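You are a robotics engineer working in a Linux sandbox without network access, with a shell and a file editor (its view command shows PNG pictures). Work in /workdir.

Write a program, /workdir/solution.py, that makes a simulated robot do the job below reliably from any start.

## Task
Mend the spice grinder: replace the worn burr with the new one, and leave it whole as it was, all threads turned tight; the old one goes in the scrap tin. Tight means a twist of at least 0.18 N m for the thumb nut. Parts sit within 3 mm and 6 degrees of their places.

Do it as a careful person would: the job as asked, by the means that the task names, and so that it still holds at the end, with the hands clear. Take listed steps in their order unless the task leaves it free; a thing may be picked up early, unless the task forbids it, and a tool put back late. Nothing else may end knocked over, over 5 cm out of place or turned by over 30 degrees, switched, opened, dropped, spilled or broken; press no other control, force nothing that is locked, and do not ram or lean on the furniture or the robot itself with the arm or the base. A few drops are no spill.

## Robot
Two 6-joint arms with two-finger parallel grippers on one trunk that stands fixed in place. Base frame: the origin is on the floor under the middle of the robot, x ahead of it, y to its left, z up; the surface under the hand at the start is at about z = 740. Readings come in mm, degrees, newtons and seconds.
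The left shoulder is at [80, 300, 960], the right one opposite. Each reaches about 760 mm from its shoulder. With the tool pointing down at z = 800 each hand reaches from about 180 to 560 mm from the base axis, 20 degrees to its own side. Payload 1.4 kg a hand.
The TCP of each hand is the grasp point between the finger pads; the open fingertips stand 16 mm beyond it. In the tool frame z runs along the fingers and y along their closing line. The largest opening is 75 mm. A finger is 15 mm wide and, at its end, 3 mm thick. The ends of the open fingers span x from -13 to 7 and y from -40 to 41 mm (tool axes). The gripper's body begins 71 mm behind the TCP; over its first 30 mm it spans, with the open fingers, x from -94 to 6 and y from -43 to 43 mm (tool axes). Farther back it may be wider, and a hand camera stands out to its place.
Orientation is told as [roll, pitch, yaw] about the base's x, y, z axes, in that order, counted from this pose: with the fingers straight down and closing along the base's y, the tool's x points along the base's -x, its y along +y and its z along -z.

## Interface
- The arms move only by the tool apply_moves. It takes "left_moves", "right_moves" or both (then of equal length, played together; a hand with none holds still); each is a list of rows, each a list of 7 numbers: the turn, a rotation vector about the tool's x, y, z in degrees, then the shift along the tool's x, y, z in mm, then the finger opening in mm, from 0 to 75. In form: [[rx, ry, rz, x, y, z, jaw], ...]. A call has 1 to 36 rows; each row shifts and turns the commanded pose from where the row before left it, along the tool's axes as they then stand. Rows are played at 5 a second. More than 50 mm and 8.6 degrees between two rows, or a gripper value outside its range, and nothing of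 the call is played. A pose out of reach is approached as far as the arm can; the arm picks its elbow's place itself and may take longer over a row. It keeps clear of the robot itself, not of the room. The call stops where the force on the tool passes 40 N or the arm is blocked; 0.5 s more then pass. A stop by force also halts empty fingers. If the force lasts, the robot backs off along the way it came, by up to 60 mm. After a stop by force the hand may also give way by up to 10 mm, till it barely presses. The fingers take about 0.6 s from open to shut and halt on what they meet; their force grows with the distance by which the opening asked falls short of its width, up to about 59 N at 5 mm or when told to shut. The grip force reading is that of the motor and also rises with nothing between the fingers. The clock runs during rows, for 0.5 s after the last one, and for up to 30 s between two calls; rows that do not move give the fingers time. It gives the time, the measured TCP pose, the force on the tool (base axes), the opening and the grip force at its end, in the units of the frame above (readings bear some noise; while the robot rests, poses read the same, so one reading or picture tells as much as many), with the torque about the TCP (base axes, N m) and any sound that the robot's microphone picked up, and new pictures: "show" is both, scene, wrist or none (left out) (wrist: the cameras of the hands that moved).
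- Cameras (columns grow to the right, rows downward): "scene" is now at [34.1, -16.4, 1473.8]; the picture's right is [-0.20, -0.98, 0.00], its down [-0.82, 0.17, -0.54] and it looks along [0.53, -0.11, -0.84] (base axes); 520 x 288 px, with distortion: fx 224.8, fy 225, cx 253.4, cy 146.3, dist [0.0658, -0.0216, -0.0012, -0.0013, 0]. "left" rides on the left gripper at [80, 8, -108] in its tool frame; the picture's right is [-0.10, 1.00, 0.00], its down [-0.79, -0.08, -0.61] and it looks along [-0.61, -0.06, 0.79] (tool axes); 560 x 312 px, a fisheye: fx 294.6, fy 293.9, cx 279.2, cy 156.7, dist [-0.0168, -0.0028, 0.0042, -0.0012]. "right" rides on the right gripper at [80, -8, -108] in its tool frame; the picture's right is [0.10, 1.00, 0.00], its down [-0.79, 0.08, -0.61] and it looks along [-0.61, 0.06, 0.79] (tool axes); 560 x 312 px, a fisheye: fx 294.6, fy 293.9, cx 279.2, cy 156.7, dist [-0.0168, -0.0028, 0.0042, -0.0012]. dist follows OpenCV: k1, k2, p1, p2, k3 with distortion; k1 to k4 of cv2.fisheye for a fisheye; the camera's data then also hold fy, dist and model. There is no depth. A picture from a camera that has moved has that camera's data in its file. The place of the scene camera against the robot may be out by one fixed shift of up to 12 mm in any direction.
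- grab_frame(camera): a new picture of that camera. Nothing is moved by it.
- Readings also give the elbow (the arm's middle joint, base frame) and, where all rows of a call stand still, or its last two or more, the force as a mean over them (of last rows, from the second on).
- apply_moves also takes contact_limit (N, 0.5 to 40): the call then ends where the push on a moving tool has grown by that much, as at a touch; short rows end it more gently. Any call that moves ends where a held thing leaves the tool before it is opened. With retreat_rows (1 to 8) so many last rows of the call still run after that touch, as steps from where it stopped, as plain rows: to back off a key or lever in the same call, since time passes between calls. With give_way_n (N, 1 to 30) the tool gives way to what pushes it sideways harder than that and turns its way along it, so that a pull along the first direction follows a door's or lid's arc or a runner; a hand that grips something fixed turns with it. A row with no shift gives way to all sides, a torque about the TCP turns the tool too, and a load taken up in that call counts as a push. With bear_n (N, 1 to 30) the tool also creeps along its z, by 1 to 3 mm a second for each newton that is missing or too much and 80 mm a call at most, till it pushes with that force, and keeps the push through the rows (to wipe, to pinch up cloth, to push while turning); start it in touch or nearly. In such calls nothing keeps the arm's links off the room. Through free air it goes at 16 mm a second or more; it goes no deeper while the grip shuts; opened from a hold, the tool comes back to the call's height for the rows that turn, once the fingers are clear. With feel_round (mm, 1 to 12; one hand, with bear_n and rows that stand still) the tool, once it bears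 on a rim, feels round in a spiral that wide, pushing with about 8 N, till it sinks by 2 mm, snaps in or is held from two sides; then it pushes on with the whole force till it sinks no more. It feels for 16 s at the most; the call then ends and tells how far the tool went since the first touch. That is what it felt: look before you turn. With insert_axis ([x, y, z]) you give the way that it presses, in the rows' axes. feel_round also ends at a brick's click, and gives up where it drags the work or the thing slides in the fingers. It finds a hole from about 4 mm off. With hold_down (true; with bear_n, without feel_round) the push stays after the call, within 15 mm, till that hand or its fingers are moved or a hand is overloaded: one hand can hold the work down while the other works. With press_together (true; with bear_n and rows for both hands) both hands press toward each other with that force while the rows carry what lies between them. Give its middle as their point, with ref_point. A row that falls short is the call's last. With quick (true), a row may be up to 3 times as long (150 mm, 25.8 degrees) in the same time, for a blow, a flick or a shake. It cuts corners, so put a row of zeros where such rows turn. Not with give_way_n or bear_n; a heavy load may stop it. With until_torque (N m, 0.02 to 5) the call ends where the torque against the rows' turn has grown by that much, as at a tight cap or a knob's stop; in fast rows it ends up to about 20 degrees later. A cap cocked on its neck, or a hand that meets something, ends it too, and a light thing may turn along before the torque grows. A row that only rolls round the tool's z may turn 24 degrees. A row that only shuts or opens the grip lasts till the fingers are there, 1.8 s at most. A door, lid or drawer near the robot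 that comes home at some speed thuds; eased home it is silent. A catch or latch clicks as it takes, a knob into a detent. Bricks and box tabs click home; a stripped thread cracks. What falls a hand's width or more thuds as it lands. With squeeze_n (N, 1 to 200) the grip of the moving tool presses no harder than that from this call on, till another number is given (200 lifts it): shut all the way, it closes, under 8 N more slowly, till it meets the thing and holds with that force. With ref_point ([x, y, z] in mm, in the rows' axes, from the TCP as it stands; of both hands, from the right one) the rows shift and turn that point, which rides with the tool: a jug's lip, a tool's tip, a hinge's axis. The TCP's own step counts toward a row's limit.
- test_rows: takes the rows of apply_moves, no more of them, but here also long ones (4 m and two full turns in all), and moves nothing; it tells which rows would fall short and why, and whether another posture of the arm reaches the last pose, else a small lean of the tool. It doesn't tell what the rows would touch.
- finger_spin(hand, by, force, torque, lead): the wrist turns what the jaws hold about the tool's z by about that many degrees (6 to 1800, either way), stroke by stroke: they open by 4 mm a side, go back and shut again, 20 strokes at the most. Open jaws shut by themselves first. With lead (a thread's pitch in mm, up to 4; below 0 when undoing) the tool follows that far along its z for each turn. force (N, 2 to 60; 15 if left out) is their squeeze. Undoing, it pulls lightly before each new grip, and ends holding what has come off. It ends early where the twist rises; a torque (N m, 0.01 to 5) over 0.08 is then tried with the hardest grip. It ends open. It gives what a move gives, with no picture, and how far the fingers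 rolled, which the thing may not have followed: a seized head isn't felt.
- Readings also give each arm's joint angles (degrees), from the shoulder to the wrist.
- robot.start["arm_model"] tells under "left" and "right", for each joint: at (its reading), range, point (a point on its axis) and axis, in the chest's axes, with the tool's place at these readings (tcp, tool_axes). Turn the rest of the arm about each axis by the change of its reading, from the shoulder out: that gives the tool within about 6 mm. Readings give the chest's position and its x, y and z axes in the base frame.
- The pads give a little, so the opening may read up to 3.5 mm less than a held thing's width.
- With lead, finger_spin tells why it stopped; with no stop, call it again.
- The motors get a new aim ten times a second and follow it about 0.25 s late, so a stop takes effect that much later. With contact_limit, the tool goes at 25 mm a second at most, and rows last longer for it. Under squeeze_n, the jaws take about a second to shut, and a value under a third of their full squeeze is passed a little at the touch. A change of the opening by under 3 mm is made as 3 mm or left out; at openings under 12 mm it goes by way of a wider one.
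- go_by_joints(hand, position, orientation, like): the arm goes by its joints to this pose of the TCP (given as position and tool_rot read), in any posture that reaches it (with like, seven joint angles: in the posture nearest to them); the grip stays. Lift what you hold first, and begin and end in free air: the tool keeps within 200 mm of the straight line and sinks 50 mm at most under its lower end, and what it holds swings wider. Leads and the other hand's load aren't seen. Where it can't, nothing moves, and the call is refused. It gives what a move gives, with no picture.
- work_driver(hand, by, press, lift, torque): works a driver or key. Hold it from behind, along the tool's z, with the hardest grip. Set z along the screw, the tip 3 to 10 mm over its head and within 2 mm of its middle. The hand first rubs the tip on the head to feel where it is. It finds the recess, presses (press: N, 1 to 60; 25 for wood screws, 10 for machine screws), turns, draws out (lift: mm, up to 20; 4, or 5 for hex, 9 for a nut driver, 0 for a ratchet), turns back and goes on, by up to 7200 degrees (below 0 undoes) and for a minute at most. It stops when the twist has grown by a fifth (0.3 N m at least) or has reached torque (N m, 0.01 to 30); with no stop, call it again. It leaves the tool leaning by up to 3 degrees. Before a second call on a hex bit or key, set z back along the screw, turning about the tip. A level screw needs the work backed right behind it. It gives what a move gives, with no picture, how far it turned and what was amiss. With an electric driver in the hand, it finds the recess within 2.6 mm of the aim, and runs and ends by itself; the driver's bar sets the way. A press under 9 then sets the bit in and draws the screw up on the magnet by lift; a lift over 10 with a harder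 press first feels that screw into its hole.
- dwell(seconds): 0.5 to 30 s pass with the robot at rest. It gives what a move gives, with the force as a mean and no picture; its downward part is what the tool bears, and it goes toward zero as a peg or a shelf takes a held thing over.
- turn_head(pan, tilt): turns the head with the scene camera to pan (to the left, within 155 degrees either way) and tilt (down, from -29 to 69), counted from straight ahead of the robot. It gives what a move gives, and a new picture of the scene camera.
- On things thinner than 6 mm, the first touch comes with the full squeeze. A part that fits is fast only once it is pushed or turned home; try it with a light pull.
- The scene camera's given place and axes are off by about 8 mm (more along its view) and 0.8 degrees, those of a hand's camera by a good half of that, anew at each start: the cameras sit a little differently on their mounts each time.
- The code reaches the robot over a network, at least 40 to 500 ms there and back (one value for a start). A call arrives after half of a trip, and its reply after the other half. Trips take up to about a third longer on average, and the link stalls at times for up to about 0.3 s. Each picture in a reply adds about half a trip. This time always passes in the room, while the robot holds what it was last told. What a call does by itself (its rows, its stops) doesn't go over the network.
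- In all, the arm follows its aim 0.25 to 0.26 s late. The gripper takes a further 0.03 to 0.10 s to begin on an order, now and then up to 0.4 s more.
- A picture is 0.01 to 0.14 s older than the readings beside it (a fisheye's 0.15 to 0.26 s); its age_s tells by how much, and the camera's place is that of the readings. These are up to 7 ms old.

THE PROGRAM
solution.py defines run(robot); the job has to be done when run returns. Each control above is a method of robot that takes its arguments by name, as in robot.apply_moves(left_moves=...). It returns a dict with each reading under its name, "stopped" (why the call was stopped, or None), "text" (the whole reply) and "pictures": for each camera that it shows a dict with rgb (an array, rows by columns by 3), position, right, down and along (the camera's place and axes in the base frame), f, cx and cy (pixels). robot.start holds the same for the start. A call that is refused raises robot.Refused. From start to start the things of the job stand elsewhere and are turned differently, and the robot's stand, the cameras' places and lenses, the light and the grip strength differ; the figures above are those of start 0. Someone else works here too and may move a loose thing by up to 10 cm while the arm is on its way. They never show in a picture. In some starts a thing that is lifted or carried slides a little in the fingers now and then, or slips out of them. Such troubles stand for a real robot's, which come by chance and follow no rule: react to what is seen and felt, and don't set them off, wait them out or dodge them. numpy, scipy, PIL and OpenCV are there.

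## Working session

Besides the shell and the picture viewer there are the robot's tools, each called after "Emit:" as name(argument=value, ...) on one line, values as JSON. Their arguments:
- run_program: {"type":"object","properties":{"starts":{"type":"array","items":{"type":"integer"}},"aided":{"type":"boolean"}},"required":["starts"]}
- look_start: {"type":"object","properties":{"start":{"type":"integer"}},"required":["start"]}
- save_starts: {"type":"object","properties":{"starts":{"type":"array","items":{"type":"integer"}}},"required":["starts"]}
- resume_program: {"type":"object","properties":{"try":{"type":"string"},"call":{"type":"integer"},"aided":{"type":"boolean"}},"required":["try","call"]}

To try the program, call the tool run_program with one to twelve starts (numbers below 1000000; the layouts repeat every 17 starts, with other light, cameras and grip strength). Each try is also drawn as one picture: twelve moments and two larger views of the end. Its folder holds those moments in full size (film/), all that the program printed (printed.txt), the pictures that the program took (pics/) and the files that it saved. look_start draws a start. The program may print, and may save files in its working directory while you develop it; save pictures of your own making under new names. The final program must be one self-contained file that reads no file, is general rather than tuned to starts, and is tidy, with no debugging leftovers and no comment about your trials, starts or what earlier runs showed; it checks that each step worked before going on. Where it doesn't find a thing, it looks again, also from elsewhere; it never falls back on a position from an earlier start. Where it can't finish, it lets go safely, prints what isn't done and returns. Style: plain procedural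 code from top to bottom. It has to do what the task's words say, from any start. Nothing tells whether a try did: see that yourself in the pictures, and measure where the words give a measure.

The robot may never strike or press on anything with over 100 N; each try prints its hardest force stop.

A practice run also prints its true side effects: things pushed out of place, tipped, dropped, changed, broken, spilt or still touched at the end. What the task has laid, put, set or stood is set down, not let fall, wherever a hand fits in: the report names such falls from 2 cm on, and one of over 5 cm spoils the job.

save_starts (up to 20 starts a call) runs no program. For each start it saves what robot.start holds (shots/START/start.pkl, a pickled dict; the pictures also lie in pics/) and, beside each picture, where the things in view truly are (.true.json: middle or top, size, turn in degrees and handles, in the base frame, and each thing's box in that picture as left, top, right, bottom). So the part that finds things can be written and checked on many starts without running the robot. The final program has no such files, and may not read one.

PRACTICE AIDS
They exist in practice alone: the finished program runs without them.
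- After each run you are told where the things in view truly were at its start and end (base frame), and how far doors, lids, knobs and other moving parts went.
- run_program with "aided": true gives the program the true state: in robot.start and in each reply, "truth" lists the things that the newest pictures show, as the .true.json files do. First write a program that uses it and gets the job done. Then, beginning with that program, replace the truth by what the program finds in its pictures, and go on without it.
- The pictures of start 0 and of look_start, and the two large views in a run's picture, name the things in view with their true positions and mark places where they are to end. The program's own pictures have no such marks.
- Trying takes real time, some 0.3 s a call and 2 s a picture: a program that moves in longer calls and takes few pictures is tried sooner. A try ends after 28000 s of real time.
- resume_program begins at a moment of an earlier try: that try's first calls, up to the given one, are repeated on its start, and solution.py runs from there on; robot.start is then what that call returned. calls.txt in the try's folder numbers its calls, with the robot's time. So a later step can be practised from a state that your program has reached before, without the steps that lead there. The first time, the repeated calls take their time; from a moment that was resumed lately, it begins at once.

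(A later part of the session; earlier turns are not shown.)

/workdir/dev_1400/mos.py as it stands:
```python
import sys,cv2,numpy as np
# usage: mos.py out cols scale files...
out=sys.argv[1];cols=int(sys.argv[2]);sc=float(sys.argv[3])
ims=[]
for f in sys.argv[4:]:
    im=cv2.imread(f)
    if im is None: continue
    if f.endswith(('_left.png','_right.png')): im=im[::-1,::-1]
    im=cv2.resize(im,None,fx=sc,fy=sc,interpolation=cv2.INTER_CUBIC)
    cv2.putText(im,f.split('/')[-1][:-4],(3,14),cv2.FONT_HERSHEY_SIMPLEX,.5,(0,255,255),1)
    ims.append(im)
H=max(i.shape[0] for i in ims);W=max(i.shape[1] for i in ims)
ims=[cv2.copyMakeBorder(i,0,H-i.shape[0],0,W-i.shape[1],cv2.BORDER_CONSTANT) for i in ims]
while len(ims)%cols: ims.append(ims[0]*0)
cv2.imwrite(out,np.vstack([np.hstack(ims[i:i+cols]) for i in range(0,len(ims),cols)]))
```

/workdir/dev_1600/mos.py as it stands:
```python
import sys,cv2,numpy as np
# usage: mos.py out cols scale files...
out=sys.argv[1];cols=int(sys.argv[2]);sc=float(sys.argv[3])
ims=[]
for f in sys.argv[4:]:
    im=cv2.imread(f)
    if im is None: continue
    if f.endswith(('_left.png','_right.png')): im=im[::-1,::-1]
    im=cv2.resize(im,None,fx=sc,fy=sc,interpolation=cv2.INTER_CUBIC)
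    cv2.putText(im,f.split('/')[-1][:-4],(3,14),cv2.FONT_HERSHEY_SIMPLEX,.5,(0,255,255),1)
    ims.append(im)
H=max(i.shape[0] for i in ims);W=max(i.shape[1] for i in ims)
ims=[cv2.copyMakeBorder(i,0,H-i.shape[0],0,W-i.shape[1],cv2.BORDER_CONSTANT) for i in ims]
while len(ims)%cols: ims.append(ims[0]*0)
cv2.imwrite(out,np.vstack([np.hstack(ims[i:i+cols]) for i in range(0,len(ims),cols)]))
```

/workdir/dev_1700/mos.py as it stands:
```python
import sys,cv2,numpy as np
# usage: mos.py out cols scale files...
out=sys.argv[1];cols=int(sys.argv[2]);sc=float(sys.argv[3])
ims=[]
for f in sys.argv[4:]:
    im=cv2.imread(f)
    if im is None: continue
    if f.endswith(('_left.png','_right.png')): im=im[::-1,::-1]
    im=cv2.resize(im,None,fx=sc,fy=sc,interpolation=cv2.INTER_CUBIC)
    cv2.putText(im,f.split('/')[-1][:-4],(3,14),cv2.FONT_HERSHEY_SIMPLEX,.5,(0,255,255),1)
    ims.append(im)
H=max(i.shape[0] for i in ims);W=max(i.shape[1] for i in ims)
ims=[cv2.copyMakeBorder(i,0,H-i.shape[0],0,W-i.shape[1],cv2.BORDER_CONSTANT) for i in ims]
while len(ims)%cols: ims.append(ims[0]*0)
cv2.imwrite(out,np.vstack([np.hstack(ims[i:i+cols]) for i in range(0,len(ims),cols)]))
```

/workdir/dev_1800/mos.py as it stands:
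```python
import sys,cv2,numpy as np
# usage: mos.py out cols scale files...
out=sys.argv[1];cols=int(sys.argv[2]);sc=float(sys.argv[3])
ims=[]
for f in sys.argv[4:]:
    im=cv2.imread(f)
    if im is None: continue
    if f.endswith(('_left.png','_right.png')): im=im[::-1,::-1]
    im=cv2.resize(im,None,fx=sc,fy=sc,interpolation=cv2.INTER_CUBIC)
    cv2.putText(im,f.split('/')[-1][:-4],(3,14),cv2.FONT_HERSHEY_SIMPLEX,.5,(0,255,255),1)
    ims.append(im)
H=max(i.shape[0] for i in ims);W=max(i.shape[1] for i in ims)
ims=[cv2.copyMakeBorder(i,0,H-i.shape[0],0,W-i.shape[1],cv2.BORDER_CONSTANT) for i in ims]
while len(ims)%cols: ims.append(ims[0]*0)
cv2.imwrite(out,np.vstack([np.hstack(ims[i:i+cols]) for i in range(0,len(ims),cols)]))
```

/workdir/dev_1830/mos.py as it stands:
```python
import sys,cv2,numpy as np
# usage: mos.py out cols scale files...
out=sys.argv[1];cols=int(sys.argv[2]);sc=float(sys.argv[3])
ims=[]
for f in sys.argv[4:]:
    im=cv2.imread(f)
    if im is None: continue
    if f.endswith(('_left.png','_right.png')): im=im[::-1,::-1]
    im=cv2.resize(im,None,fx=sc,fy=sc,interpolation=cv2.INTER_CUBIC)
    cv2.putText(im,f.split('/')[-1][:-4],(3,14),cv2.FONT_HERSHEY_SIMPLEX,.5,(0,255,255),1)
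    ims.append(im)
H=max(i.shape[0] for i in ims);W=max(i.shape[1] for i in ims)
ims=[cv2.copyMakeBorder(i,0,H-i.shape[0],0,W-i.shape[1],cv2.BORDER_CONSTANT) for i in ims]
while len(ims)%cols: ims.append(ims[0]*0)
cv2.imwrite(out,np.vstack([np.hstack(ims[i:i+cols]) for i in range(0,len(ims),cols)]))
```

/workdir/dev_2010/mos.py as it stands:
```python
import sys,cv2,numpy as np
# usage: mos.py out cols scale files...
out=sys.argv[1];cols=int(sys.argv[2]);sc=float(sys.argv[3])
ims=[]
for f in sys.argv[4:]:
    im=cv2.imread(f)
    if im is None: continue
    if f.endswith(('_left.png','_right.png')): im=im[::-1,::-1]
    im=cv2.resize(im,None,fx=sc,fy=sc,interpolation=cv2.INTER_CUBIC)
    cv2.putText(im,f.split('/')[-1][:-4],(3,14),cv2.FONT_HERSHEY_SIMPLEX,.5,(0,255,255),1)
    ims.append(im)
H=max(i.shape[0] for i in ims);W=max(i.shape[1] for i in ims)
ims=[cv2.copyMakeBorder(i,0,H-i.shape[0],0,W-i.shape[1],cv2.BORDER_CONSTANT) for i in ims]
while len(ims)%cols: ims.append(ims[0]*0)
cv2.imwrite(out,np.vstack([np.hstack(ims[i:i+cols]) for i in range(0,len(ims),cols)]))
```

View /tmp/m.png

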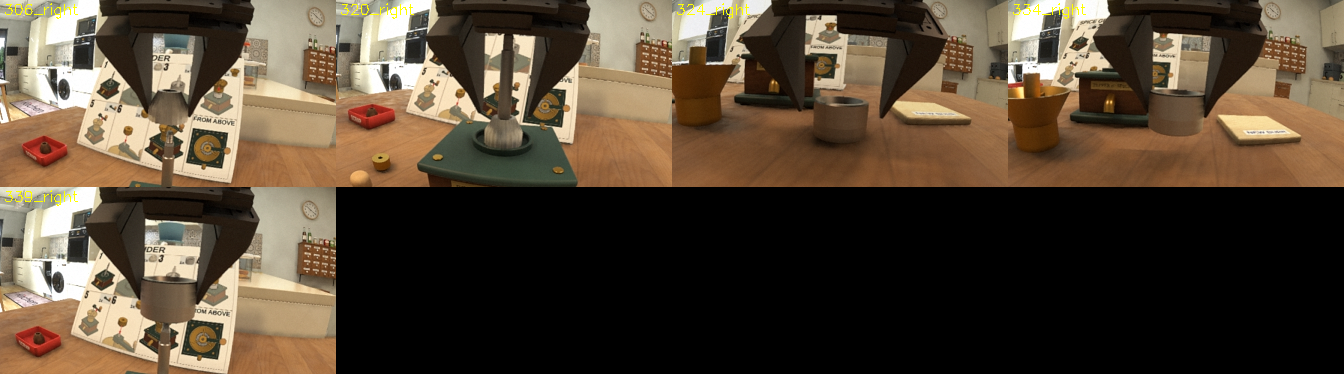

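Emit:
run_program(starts=[103,112,113,114,115,116,117,118,119,120,121,122], aided=false)

```text
start 103: the program ran to its end; ended at 1351 s after 643 calls; force stops 0; side effects: none; picture: runs/034_start103/film.png
truly, at the start (base frame, mm): spice grinder base middle [470.0, -157.0, 828.0], turned -82.0 degrees; new burr middle [415.0, -471.0, 758.0], turned 100.0 degrees; grinding ring middle [476.0, -156.0, 827.0], turned -82.0 degrees; brass hopper middle [476.0, -156.0, 855.0], turned -82.0 degrees; grinder crank middle [481.0, -190.0, 910.0], turned -82.0 degrees; thumb nut middle [476.0, -156.0, 914.0], turned -82.0 degrees; scrap tin top [585.0, 188.0, 744.0], turned -88.0 degrees; spares board middle [450.0, -410.0, 745.0], turned -90.0 degrees; scrap tin middle [585.0, 188.0, 754.0], turned -88.0 degrees; spice grinder leaflet middle [670.0, -147.0, 873.0], turned -86.0 degrees
truly, at the end (base frame, mm): spice grinder base middle [470.0, -157.0, 828.0], turned -82.0 degrees; new burr middle [475.0, -155.0, 824.0], turned -150.0 degrees; grinding ring middle [475.0, -155.0, 827.0], turned -172.0 degrees; brass hopper middle [476.0, -156.0, 855.0], turned -82.0 degrees; grinder crank middle [481.0, -190.0, 910.0], turned -81.0 degrees; thumb nut middle [476.0, -156.0, 914.0], turned -56.0 degrees; worn burr middle [586.0, 188.0, 756.0], turned -70.0 degrees; scrap tin top [585.0, 188.0, 744.0], turned -88.0 degrees; spares board middle [450.0, -410.0, 745.0], turned -90.0 degrees; spice grinder leaflet middle [670.0, -147.0, 873.0], turned -86.0 degrees
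hopper: stopped in row 7 (right hand): the held thing left the tool; the commanded pose is now the measured one
ring: stopped in row 7 (right hand): the held thing left the tool; the commanded pose is now the measured one
ring: stopped in row 9 (right hand): the held thing left the tool; the commanded pose is now the measured one
The nut is turned to 0.30 N m.
The grinder is mended.

start 112: the program ran to its end; ended at 1093 s after 507 calls; force stops 0; side effects: none; picture: runs/034_start112/film.png
truly, at the start (base frame, mm): spice grinder base middle [434.0, -206.0, 828.0], turned -142.0 degrees; new burr middle [550.0, -437.0, 762.0], turned 15.0 degrees; grinding ring middle [438.0, -210.0, 827.0], turned -142.0 degrees; brass hopper middle [438.0, -210.0, 855.0], turned -142.0 degrees; grinder crank middle [411.0, -232.0, 910.0], turned -142.0 degrees; thumb nut middle [438.0, -210.0, 914.0], turned -142.0 degrees; worn burr middle [438.0, -210.0, 824.0], turned -142.0 degrees; scrap tin top [576.0, 85.0, 744.0], turned -97.0 degrees; spares board middle [506.0, -463.0, 745.0], turned -89.0 degrees; scrap tin middle [576.0, 85.0, 754.0], turned -97.0 degrees; spice grinder leaflet middle [791.0, -68.0, 873.0], turned -102.0 degrees
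truly, at the end (base frame, mm): spice grinder base middle [434.0, -206.0, 828.0], turned -142.0 degrees; new burr middle [437.0, -210.0, 824.0], turned 44.0 degrees; grinding ring middle [438.0, -210.0, 827.0], turned -140.0 degrees; brass hopper middle [438.0, -210.0, 855.0], turned -144.0 degrees; grinder crank middle [410.0, -230.0, 910.0], turned -145.0 degrees; thumb nut middle [438.0, -210.0, 914.0], turned 146.0 degrees; worn burr middle [580.0, 94.0, 756.0], turned -115.0 degrees; scrap tin top [576.0, 85.0, 744.0], turned -97.0 degrees; spares board middle [506.0, -463.0, 745.0], turned -89.0 degrees
The nut is turned to 0.36 N m.
The grinder is mended.

start 113: the program ran to its end; ended at 1367 s after 562 calls; force stops 0; side effects: none; picture: runs/034_start113/film.png
truly, at the start (base frame, mm): spice grinder base middle [450.0, -164.0, 828.0], turned -66.0 degrees; new burr middle [494.0, -405.0, 762.0], turned 71.0 degrees; grinding ring middle [456.0, -162.0, 827.0], turned -66.0 degrees; brass hopper middle [456.0, -162.0, 855.0], turned -66.0 degrees; grinder crank middle [470.0, -193.0, 910.0], turned -66.0 degrees; thumb nut middle [456.0, -162.0, 914.0], turned -66.0 degrees; scrap tin top [532.0, 154.0, 744.0], turned -89.0 degrees; spares board middle [450.0, -410.0, 745.0], turned -90.0 degrees; scrap tin middle [532.0, 154.0, 754.0], turned -89.0 degrees; spice grinder leaflet middle [746.0, -96.0, 873.0], turned -80.0 degrees
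truly, at the end (base frame, mm): spice grinder base middle [450.0, -164.0, 828.0], turned -66.0 degrees; new burr middle [456.0, -162.0, 824.0], turned 104.0 degrees; grinding ring middle [456.0, -161.0, 827.0], turned -65.0 degrees; brass hopper middle [455.0, -161.0, 855.0], turned -70.0 degrees; grinder crank middle [469.0, -193.0, 910.0], turned -67.0 degrees; thumb nut middle [456.0, -162.0, 914.0], turned -118.0 degrees; worn burr middle [542.0, 157.0, 756.0], turned -37.0 degrees; scrap tin top [532.0, 154.0, 744.0], turned -89.0 degrees; spares board middle [450.0, -410.0, 745.0], turned -90.0 degrees; scrap tin middle [532.0, 154.0, 754.0], turned -89.0 degrees
hopper: stopped in row 9 (right hand): the held thing left the tool; the commanded pose is now the measured one
crank: the crank is not where it was
The nut is turned to 0.34 N m.
The grinder is mended.

start 114: the program ran to its end; ended at 1226 s after 523 calls; force stops 0; side effects: none; picture: runs/034_start114/film.png
truly, at the start (base frame, mm): spice grinder base middle [381.0, -228.0, 828.0], turned -85.0 degrees; new burr middle [478.0, -521.0, 758.0], turned -25.0 degrees; grinding ring middle [387.0, -228.0, 827.0], turned -85.0 degrees; brass hopper middle [387.0, -228.0, 855.0], turned -85.0 degrees; grinder crank middle [390.0, -262.0, 910.0], turned -85.0 degrees; thumb nut middle [387.0, -228.0, 914.0], turned -85.0 degrees; scrap tin top [574.0, 145.0, 744.0], turned -79.0 degrees; scrap tin middle [574.0, 145.0, 754.0], turned -79.0 degrees; spares board middle [458.0, -461.0, 745.0], turned -87.0 degrees
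truly, at the end (base frame, mm): spice grinder base middle [381.0, -228.0, 828.0], turned -85.0 degrees; new burr middle [387.0, -228.0, 824.0], turned 74.0 degrees; grinding ring middle [388.0, -228.0, 827.0], turned -86.0 degrees; brass hopper middle [387.0, -228.0, 855.0], turned -86.0 degrees; grinder crank middle [388.0, -262.0, 910.0], turned -88.0 degrees; thumb nut middle [387.0, -228.0, 914.0], turned -169.0 degrees; worn burr middle [590.0, 165.0, 756.0], turned -56.0 degrees; scrap tin top [574.0, 145.0, 744.0], turned -79.0 degrees; spares board middle [458.0, -461.0, 745.0], turned -87.0 degrees; spice grinder leaflet middle [694.0, -185.0, 873.0], turned -100.0 degrees
The nut is turned to 0.38 N m.
The grinder is mended.

start 115: the program ran to its end; ended at 1213 s after 582 calls; force stops 0; side effects: none; picture: runs/034_start115/film.png
truly, at the start (base frame, mm): spice grinder base middle [488.0, -109.0, 828.0], turned -121.0 degrees; new burr middle [514.0, -342.0, 762.0], turned 115.0 degrees; grinding ring middle [493.0, -112.0, 827.0], turned -121.0 degrees; brass hopper middle [493.0, -112.0, 855.0], turned -121.0 degrees; grinder crank middle [476.0, -142.0, 910.0], turned -121.0 degrees; thumb nut middle [493.0, -112.0, 914.0], turned -121.0 degrees; scrap tin top [549.0, 186.0, 744.0], turned -92.0 degrees; spares board middle [473.0, -375.0, 745.0], turned -58.0 degrees; scrap tin middle [549.0, 186.0, 754.0], turned -92.0 degrees; spice grinder leaflet middle [730.0, -20.0, 873.0], turned -93.0 degrees
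truly, at the end (base frame, mm): spice grinder base middle [488.0, -109.0, 828.0], turned -121.0 degrees; new burr middle [493.0, -113.0, 824.0], turned 145.0 degrees; grinding ring middle [494.0, -112.0, 827.0], turned -121.0 degrees; brass hopper middle [494.0, -112.0, 855.0], turned -122.0 degrees; grinder crank middle [476.0, -142.0, 910.0], turned -122.0 degrees; thumb nut middle [493.0, -112.0, 914.0], turned -151.0 degrees; worn burr middle [557.0, 196.0, 756.0], turned -99.0 degrees; scrap tin top [549.0, 186.0, 744.0], turned -92.0 degrees; spares board middle [473.0, -375.0, 745.0], turned -58.0 degrees; scrap tin middle [549.0, 186.0, 754.0], turned -92.0 degrees
The nut is turned to 0.32 N m.
The grinder is mended.

start 116: the program ran to its end; ended at 1327 s after 541 calls; force stops 0; side effects: none; picture: runs/034_start116/film.png
truly, at the start (base frame, mm): spice grinder base middle [494.0, -136.0, 828.0], turned -121.0 degrees; new burr middle [559.0, -442.0, 762.0], turned 9.0 degrees; grinding ring middle [499.0, -139.0, 827.0], turned -121.0 degrees; brass hopper middle [499.0, -139.0, 855.0], turned -121.0 degrees; grinder crank middle [482.0, -168.0, 910.0], turned -121.0 degrees; thumb nut middle [499.0, -139.0, 914.0], turned -121.0 degrees; scrap tin top [629.0, 153.0, 744.0], turned -106.0 degrees; spares board middle [575.0, -412.0, 745.0], turned -97.0 degrees; scrap tin middle [629.0, 153.0, 754.0], turned -106.0 degrees
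truly, at the end (base frame, mm): spice grinder base middle [494.0, -136.0, 828.0], turned -121.0 degrees; new burr middle [499.0, -140.0, 824.0], turned 44.0 degrees; grinding ring middle [500.0, -139.0, 827.0], turned -122.0 degrees; brass hopper middle [500.0, -139.0, 855.0], turned -121.0 degrees; grinder crank middle [482.0, -168.0, 910.0], turned -121.0 degrees; thumb nut middle [499.0, -139.0, 914.0], turned -151.0 degrees; worn burr middle [626.0, 143.0, 756.0], turned -105.0 degrees; scrap tin top [629.0, 153.0, 744.0], turned -106.0 degrees; spares board middle [575.0, -412.0, 745.0], turned -97.0 degrees
The nut is turned to 0.31 N m.
The grinder is mended.

start 117: the program ran to its end; ended at 1237 s after 599 calls; force stops 0; side effects: none; picture: runs/034_start117/film.png
truly, at the start (base frame, mm): spice grinder base middle [522.0, -272.0, 828.0], turned -91.0 degrees; new burr middle [506.0, -516.0, 762.0], turned 64.0 degrees; grinding ring middle [528.0, -272.0, 827.0], turned -91.0 degrees; brass hopper middle [528.0, -272.0, 855.0], turned -91.0 degrees; grinder crank middle [527.0, -307.0, 910.0], turned -91.0 degrees; thumb nut middle [528.0, -272.0, 914.0], turned -91.0 degrees; scrap tin top [588.0, 76.0, 744.0], turned -106.0 degrees; scrap tin middle [588.0, 76.0, 754.0], turned -106.0 degrees; spares board middle [533.0, -476.0, 745.0], turned -90.0 degrees
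truly, at the end (base frame, mm): spice grinder base middle [522.0, -272.0, 828.0], turned -91.0 degrees; new burr middle [528.0, -273.0, 824.0], turned 91.0 degrees; grinding ring middle [529.0, -273.0, 827.0], turned -92.0 degrees; brass hopper middle [529.0, -273.0, 855.0], turned -93.0 degrees; grinder crank middle [527.0, -307.0, 910.0], turned -92.0 degrees; thumb nut middle [528.0, -272.0, 914.0], turned -157.0 degrees; worn burr middle [598.0, 81.0, 756.0], turned -63.0 degrees; scrap tin top [588.0, 76.0, 744.0], turned -106.0 degrees; spares board middle [533.0, -475.0, 745.0], turned -90.0 degrees
The nut is turned to 0.31 N m.
The grinder is mended.

start 118: the program ran to its end; ended at 1217 s after 593 calls; force stops 0; side effects: none; picture: runs/034_start118/film.png
truly, at the start (base frame, mm): spice grinder base middle [479.0, -189.0, 828.0], turned -127.0 degrees; new burr middle [583.0, -660.0, 762.0], turned 162.0 degrees; grinding ring middle [484.0, -193.0, 827.0], turned -127.0 degrees; brass hopper middle [484.0, -193.0, 855.0], turned -127.0 degrees; grinder crank middle [463.0, -220.0, 910.0], turned -127.0 degrees; thumb nut middle [484.0, -193.0, 914.0], turned -127.0 degrees; scrap tin top [670.0, 12.0, 744.0], turned -89.0 degrees; scrap tin middle [670.0, 12.0, 754.0], turned -89.0 degrees; spares board middle [574.0, -627.0, 745.0], turned -81.0 degrees
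truly, at the end (base frame, mm): spice grinder base middle [479.0, -189.0, 828.0], turned -127.0 degrees; new burr middle [484.0, -193.0, 824.0], turned -149.0 degrees; grinding ring middle [484.0, -192.0, 827.0], turned -129.0 degrees; brass hopper middle [483.0, -193.0, 855.0], turned -128.0 degrees; grinder crank middle [463.0, -220.0, 910.0], turned -128.0 degrees; thumb nut middle [484.0, -193.0, 914.0], turned -163.0 degrees; worn burr middle [681.0, 20.0, 756.0], turned -110.0 degrees; scrap tin top [670.0, 12.0, 744.0], turned -89.0 degrees
hopper: stopped in row 25 (right hand): the held thing left the tool; the commanded pose is now the measured one
The nut is turned to 0.29 N m.
The grinder is mended.

start 119: the program ran to its end; ended at 1270 s after 531 calls; force stops 0; side effects: none; picture: runs/034_start119/film.png
truly, at the start (base frame, mm): spice grinder base middle [418.0, -255.0, 828.0], turned -116.0 degrees; new burr middle [411.0, -535.0, 762.0], turned -35.0 degrees; grinding ring middle [424.0, -258.0, 827.0], turned -116.0 degrees; brass hopper middle [424.0, -258.0, 855.0], turned -116.0 degrees; grinder crank middle [408.0, -289.0, 910.0], turned -116.0 degrees; thumb nut middle [424.0, -258.0, 914.0], turned -116.0 degrees; worn burr middle [424.0, -258.0, 824.0], turned -116.0 degrees; scrap tin top [545.0, 88.0, 744.0], turned -108.0 degrees; spares board middle [454.0, -485.0, 745.0], turned -86.0 degrees; scrap tin middle [545.0, 88.0, 754.0], turned -108.0 degrees; spice grinder leaflet middle [708.0, -267.0, 873.0], turned -91.0 degrees
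truly, at the end (base frame, mm): spice grinder base middle [418.0, -255.0, 828.0], turned -116.0 degrees; new burr middle [424.0, -259.0, 824.0], turned 7.0 degrees; grinding ring middle [425.0, -259.0, 827.0], turned -117.0 degrees; brass hopper middle [424.0, -259.0, 855.0], turned -118.0 degrees; grinder crank middle [408.0, -289.0, 910.0], turned -117.0 degrees; thumb nut middle [424.0, -258.0, 914.0], turned -164.0 degrees; worn burr middle [552.0, 92.0, 756.0], turned -86.0 degrees; scrap tin top [545.0, 88.0, 744.0], turned -108.0 degrees; spares board middle [454.0, -485.0, 745.0], turned -86.0 degrees; spice grinder leaflet middle [708.0, -267.0, 873.0], turned -91.0 degrees
The nut is turned to 0.33 N m.
The grinder is mended.

start 120: the program ran to its end; ended at 1100 s after 533 calls; force stops 0; side effects: none; picture: runs/034_start120/film.png
truly, at the start (base frame, mm): spice grinder base middle [470.0, -157.0, 828.0], turned -82.0 degrees; new burr middle [415.0, -471.0, 758.0], turned 100.0 degrees; grinding ring middle [476.0, -156.0, 827.0], turned -82.0 degrees; brass hopper middle [476.0, -156.0, 855.0], turned -82.0 degrees; grinder crank middle [481.0, -190.0, 910.0], turned -82.0 degrees; thumb nut middle [476.0, -156.0, 914.0], turned -82.0 degrees; scrap tin top [585.0, 188.0, 744.0], turned -88.0 degrees; spares board middle [450.0, -410.0, 745.0], turned -90.0 degrees; scrap tin middle [585.0, 188.0, 754.0], turned -88.0 degrees; spice grinder leaflet middle [670.0, -147.0, 873.0], turned -86.0 degrees
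truly, at the end (base frame, mm): spice grinder base middle [470.0, -157.0, 828.0], turned -82.0 degrees; grinding ring middle [477.0, -155.0, 827.0], turned -81.0 degrees; brass hopper middle [476.0, -155.0, 855.0], turned -83.0 degrees; grinder crank middle [481.0, -190.0, 910.0], turned -81.0 degrees; thumb nut middle [476.0, -156.0, 914.0], turned -41.0 degrees; worn burr middle [580.0, 189.0, 756.0], turned -54.0 degrees; scrap tin top [585.0, 188.0, 744.0], turned -88.0 degrees; spares board middle [450.0, -410.0, 745.0], turned -90.0 degrees; spice grinder leaflet middle [670.0, -147.0, 873.0], turned -86.0 degrees
The nut is turned to 0.32 N m.
The grinder is mended.

start 121: the program ran to its end; ended at 1412 s after 623 calls; force stops 0; side effects: none; picture: runs/034_start121/film.png
truly, at the start (base frame, mm): spice grinder base middle [537.0, -260.0, 828.0], turned -121.0 degrees; new burr middle [534.0, -492.0, 762.0], turned 124.0 degrees; brass hopper middle [542.0, -263.0, 855.0], turned -121.0 degrees; grinder crank middle [524.0, -292.0, 910.0], turned -121.0 degrees; thumb nut middle [542.0, -263.0, 914.0], turned -121.0 degrees; scrap tin top [569.0, 90.0, 744.0], turned -85.0 degrees; scrap tin middle [569.0, 90.0, 754.0], turned -85.0 degrees; spares board middle [521.0, -528.0, 745.0], turned -55.0 degrees
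truly, at the end (base frame, mm): spice grinder base middle [537.0, -260.0, 828.0], turned -121.0 degrees; new burr middle [542.0, -263.0, 824.0], turned 150.0 degrees; grinding ring middle [543.0, -263.0, 827.0], turned -120.0 degrees; brass hopper middle [542.0, -263.0, 855.0], turned -122.0 degrees; grinder crank middle [524.0, -292.0, 910.0], turned -123.0 degrees; thumb nut middle [542.0, -263.0, 914.0], turned -169.0 degrees; worn burr middle [576.0, 93.0, 756.0], turned -91.0 degrees; scrap tin top [569.0, 90.0, 744.0], turned -85.0 degrees; spares board middle [521.0, -528.0, 745.0], turned -55.0 degrees
The nut is turned to 0.30 N m.
The grinder is mended.

start 122: the program ran to its end; ended at 1442 s after 559 calls; force stops 0; side effects: none; picture: runs/034_start122/film.png
truly, at the start (base frame, mm): spice grinder base middle [522.0, -191.0, 828.0], turned -111.0 degrees; new burr middle [570.0, -520.0, 758.0], turned 38.0 degrees; grinding ring middle [528.0, -193.0, 827.0], turned -111.0 degrees; brass hopper middle [528.0, -193.0, 855.0], turned -111.0 degrees; grinder crank middle [516.0, -225.0, 910.0], turned -111.0 degrees; thumb nut middle [528.0, -193.0, 914.0], turned -111.0 degrees; scrap tin top [572.0, 143.0, 744.0], turned -81.0 degrees; spares board middle [507.0, -487.0, 745.0], turned -93.0 degrees; scrap tin middle [572.0, 143.0, 754.0], turned -81.0 degrees
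truly, at the end (base frame, mm): spice grinder base middle [522.0, -191.0, 828.0], turned -111.0 degrees; new burr middle [528.0, -194.0, 824.0], turned 71.0 degrees; grinding ring middle [529.0, -194.0, 827.0], turned -110.0 degrees; brass hopper middle [528.0, -193.0, 855.0], turned -109.0 degrees; grinder crank middle [515.0, -225.0, 910.0], turned -113.0 degrees; thumb nut middle [528.0, -193.0, 914.0], turned -137.0 degrees; worn burr middle [579.0, 152.0, 756.0], turned -83.0 degrees; scrap tin top [572.0, 143.0, 744.0], turned -81.0 degrees; spares board middle [507.0, -487.0, 745.0], turned -93.0 degrees
The nut is turned to 0.32 N m.
The grinder is mended.
```

```bash
cd /workdir; cd runs/034_start120; python3 /workdir/dev/mos.py /tmp/a.png 5 0.5 $(ls pics/*.png | awk -F'[/_]' '$2>=300 && $2<=385' | awk 'NR%2==0' | head -10); cd ../034_start103; ls pics/*.png | wc -l; python3 /workdir/dev/mos.py /tmp/b.png 7 0.36 $(ls pics/*.png | awk -F'[/_]' '$2>=215 && $2<=520' | awk 'NR%2==0')
```

```text
169
```

View /tmp/a.png

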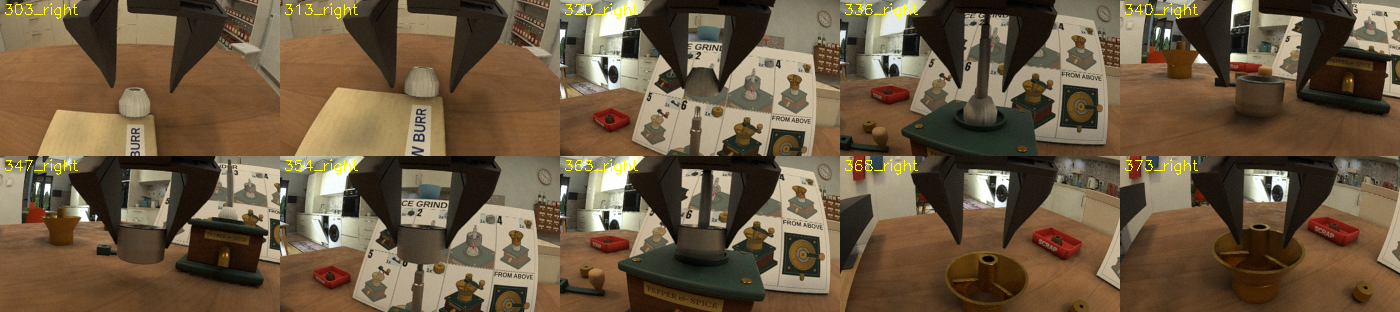

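View /tmp/b.png

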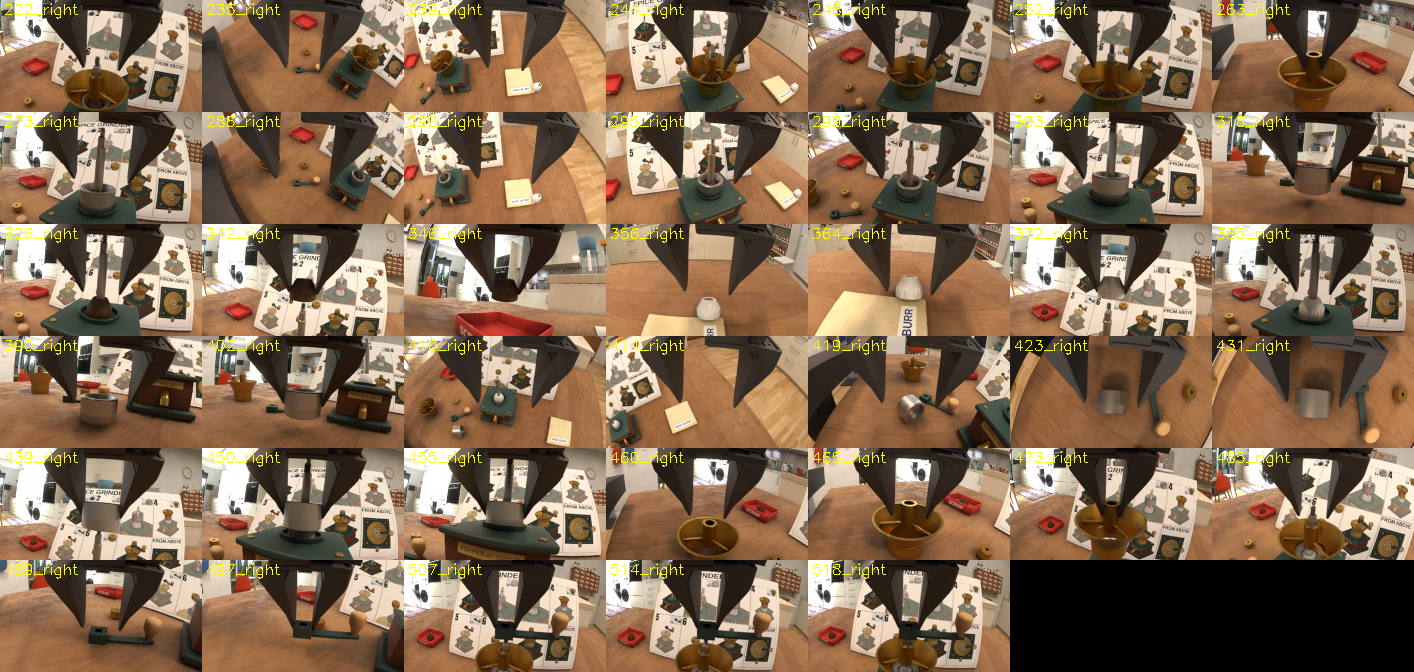

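```bash
cd /workdir; md5sum solution.py builds/b034.py; wc -l solution.py; ls runs | grep '^034' ; ls runs/034_start103; tail -n 70 runs/034_start103/printed.txt
```

```text
861c70657c4a6ad5fd981fdda2eb7d75  solution.py
861c70657c4a6ad5fd981fdda2eb7d75  builds/b034.py
1947 solution.py
034_start103
034_start112
034_start113
034_start114
034_start115
034_start116
034_start117
034_start118
034_start119
034_start120
034_start121
034_start122
calls.txt
film
film.png
pics
printed.txt
solution.py
hopper: stopped in row 7 (right hand): the held thing left the tool; the commanded pose is now the measured one
ring: stopped in row 7 (right hand): the held thing left the tool; the commanded pose is now the measured one
ring: stopped in row 9 (right hand): the held thing left the tool; the commanded pose is now the measured one
The nut is turned to 0.30 N m.
The grinder is mended.
```

```bash
cd /workdir; ls runs/034_start103/pics | grep png | tr '\n' ' '; echo; grep -n "^def \|^class " solution.py | head -150
```

```text
000_left.png 000_right.png 000_scene.png 005_right.png 007_right.png 010_right.png 012_right.png 015_right.png 017_right.png 020_right.png 022_right.png 025_right.png 027_right.png 030_right.png 032_right.png 035_right.png 037_right.png 040_right.png 042_right.png 045_right.png 047_right.png 050_right.png 054_right.png 057_right.png 059_right.png 063_right.png 066_right.png 068_right.png 071_right.png 073_right.png 075_right.png 078_right.png 081_right.png 087_right.png 096_right.png 105_right.png 111_right.png 117_right.png 123_right.png 129_right.png 138_right.png 149_right.png 155_right.png 162_right.png 168_right.png 173_right.png 178_right.png 180_right.png 184_right.png 189_right.png 191_right.png 193_right.png 199_right.png 202_right.png 204_right.png 210_right.png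 212_right.png 220_right.png 222_right.png 224_right.png 235_right.png 237_right.png 239_right.png 241_right.png 244_right.png 246_right.png 248_right.png 250_right.png 252_right.png 261_right.png 263_right.png 270_right.png 273_right.png 275_right.png 286_right.png 288_right.png 290_right.png 293_right.png 295_right.png 297_right.png 299_right.png 301_right.png 303_right.png 316_right.png 318_right.png 323_right.png 326_right.png 328_right.png 342_right.png 344_right.png 346_right.png 353_right.png 356_right.png 358_right.png 364_right.png 369_right.png 372_right.png 375_right.png 385_right.png 387_right.png 390_right.png 398_right.png 402_right.png 408_right.png 410_right.png 412_right.png 414_right.png 417_right.png 419_right.png 421_right.png 423_right.png 425_right.png 431_right.png 435_right.png 439_right.png 443_right.png 450_right.png 452_right.png 455_right.png 458_right.png 460_right.png 462_right.png 465_right.png 470_right.png 473_right.png 477_right.png 485_right.png 487_right.png 489_right.png 493_right.png 497_right.png 501_right.png 507_right.png 512_right.png 514_right.png 516_right.png 518_right.png 522_right.png 526_right.png 530_right.png 534_right.png 538_right.png 540_right.png 542_right.png 545_right.png 549_right.png 552_right.png 555_right.png 560_right.png 562_right.png 565_right.png 567_right.png 570_right.png 572_right.png 576_right.png 584_right.png 592_right.png 600_right.png 609_right.png 615_right.png 621_right.png 628_right.png 634_right.png 640_right.png 646_right.png 653_right.png 666_right.png 678_right.png 695_right.png 
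20:def frame(p=(0, 0, 0), R=np.eye(3)):
26:def turn(axis, degrees):
30:def apply(T, points):
34:def unit(v):
42:def camera_pose(pic):
47:def project(pic, X):
66:def solid(points, colour, creases=True):
83:def lathe(profile, colour, at=(0, 0), creases=True, sides=40):
90:def block(low, high, colour, rounding=0.0, creases=True):
100:def hidden(points, eye, solids):
118:def outline(solids, eye, spacing=0.012):
138:def sample(image, uv):
149:def tones(pic, blur):
157:def moved(T, step, pivot):
163:def visible(solids, T, view, spacing=0.012):
185:def in_picture(marks, T, view):
196:def edge_strength(inner, outer):
203:def edges_near(pic, uv, along, normal, reach):
217:def refine(solids, T0, spread, views, pivot=None, start=None, widths=(3, 2, 1.3, 0.8, 0.6)):
254:def search(solids, T0, spread, views, pivot=None, tries=4000, keep=4):
291:def doubt(shift, tilt):
306:class Trouble(Exception):
310:def shoulder(hand):
315:def forward(hand, q):
326:def backward(hand, T):
343:def read_pose(reply, hand):
348:def new_arm(robot, hand):
357:def tool_pose(arm, q=None):
362:def readings_for(arm, T):
367:def reachable(arm, T, margin=5):
378:def promising(arm, T, margin):
383:def gap(A, B):
389:def alike(A, B):
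394:def line(A, B, step, turn_step=6.5):
401:def friction(q):
406:def play(arm, aims, rest=0, **options):
431:def force(arm):
435:def follow(arm, poses, rest=3, free=True):
459:def relax(arm):
466:def move(arm, T, step=5, **options):
470:def settle(arm, T, tolerance, point=(0, 0, 0)):
503:def finger(side, slider):
519:def shifted(piece, by):
525:def gripper(width):
529:def hole(radius, z):
535:def burr(colour):
577:def raised(T, by):
581:def seated(name):
585:def corners(solids):
589:def skin(solids, spacing=12):
597:def clearance(points, things):
619:def pixels_of(view, points):
625:def pick(image, uv):
632:def paint(view, items, value):
644:def grown(mask, by):
648:def colours_of(shape):
656:def likeness(view, colours):
672:def colour_match(shape, T, views, maps, shifts=np.zeros((1, 3))):
687:def edge_match(shape, T, views):
700:def likely_spots(shape, views, maps):
711:def resting_turns(name):
721:def likely_poses(shape, turns, spots, views, maps):
740:def best_pose(shape, trials, views, maps):
755:def tool_at(p, pitch, yaw):
760:def wrapped(angle):
764:def heading(v):
768:def bearing(arm, p):
772:def distance(arm, p):
776:def apart(p, q):
780:def polar(arm, radius, angle, z):
785:def yaw_of(T):
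789:def tilt_of(T):
793:def upright(T):
797:def facing(arm, p, pitch, side, back, height):
803:def grinder_shape(bench, without=()):
807:def things(bench, without=()):
816:def hand_skin(width):
821:def part_skin(name):
825:def hand_points(arm):
831:def room(points, T, others):
837:def is_free(arm, bench, poses, margin, spare=3):
843:def by_joints(arm, A, B):
850:def way_out(arm, T, level, radius):
870:def clear_way(arm, bench, goal):
889:def travel(arm, bench, goal):
900:def look(arm):
908:def behind(view, others):
913:def look_from(arm, bench, goals):
923:def overview(arm, bench, radius, angles, pitches=(0, 8, 16, 30), heights=(1010, 980)):
930:def close_views(arm, bench, p):
938:def find_camera_mount(arm):
949:def fit_arm(arm, sightings, grinder):
976:def survey(arm, bench):
997:def quarter_turns(T):
1001:def edge_count(shape, T, view):
1006:def on_table(T):
1010:def middle(name, T):
1015:def behind_grinder(bench, p):
1021:def recognise(bench, name, views, guess=None, ruled_out=()):
1046:def find_grinder(arm, bench):
1060:def seat_pose(grinder, name):
1064:def keep_place(bench, name, T):
1070:def note(bench, name, T):
1079:def waist_edge(T, view):
1092:def dark_bore(T, view):
1101:def way_up(name, T, views, sign):
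1107:def look_for(arm, bench, name, views):
1125:def find_lost(arm, bench):
1142:def fit_or_search(shape, T, near, far, views, pivot=None):
1149:def see_grinder(arm, bench, view):
1162:def see_on_shaft(arm, bench, name, height=0):
1176:def see_part(bench, name, view, least):
1187:def spoke_turn(view, T):
1203:def see_grip(arm, view):
1229:def pad_at(p, pitch, yaw):
1234:def lean_of(grip):
1238:def suits(name, lean):
1243:def holds(arm):
1247:def close_on(arm, name, place, width, squeeze=SQUEEZE):
1258:def let_go(arm, spare=14):
1269:def check_held(arm):
1278:def forget(bench, name):
1288:def lift_height(bench, place):
1294:def back_off(arm, bench):
1307:def hand_fits(arm, tool, opening, others, heights, margin):
1315:def shuts_on(name, place, tool, width, opening):
1322:def grip_stances(arm, bench, name, place):
1344:def choose_grip(arm, bench, name, place):
1365:def crank_side(arm, bench):
1370:def pose_of(bench, name):
1376:def see_place(arm, bench, name, least):
1383:def in_tin(bench, name):
1389:def make_room(arm, bench, name):
1403:def take(arm, bench, name):
1426:def parking_spots(arm, bench, shunned):
1439:def parking_stances(arm, bench):
1455:def in_the_way(arm, bench, points):
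1465:def next_grip(arm, bench, tool, stands):
1477:def parking(arm, bench, shunned):
1503:def lowered(arm, tool, level):
1508:def release(arm, bench, tool, spare):
1520:def set_down(arm, bench, shunned="new burr"):
1538:def swing(arm, tool, axis, angle, rise=0.0, **options):
1546:def nut_pose(place, yaw):
1550:def stroke_range(arm, bench):
1559:def reach_nut(arm, bench, yaw):
1569:def grip_nut(arm, bench, yaw, height, squeeze):
1578:def comes_off(arm, bench, tool, height):
1591:def unscrew(arm, bench):
1609:def get_hold(arm, bench, name):
```

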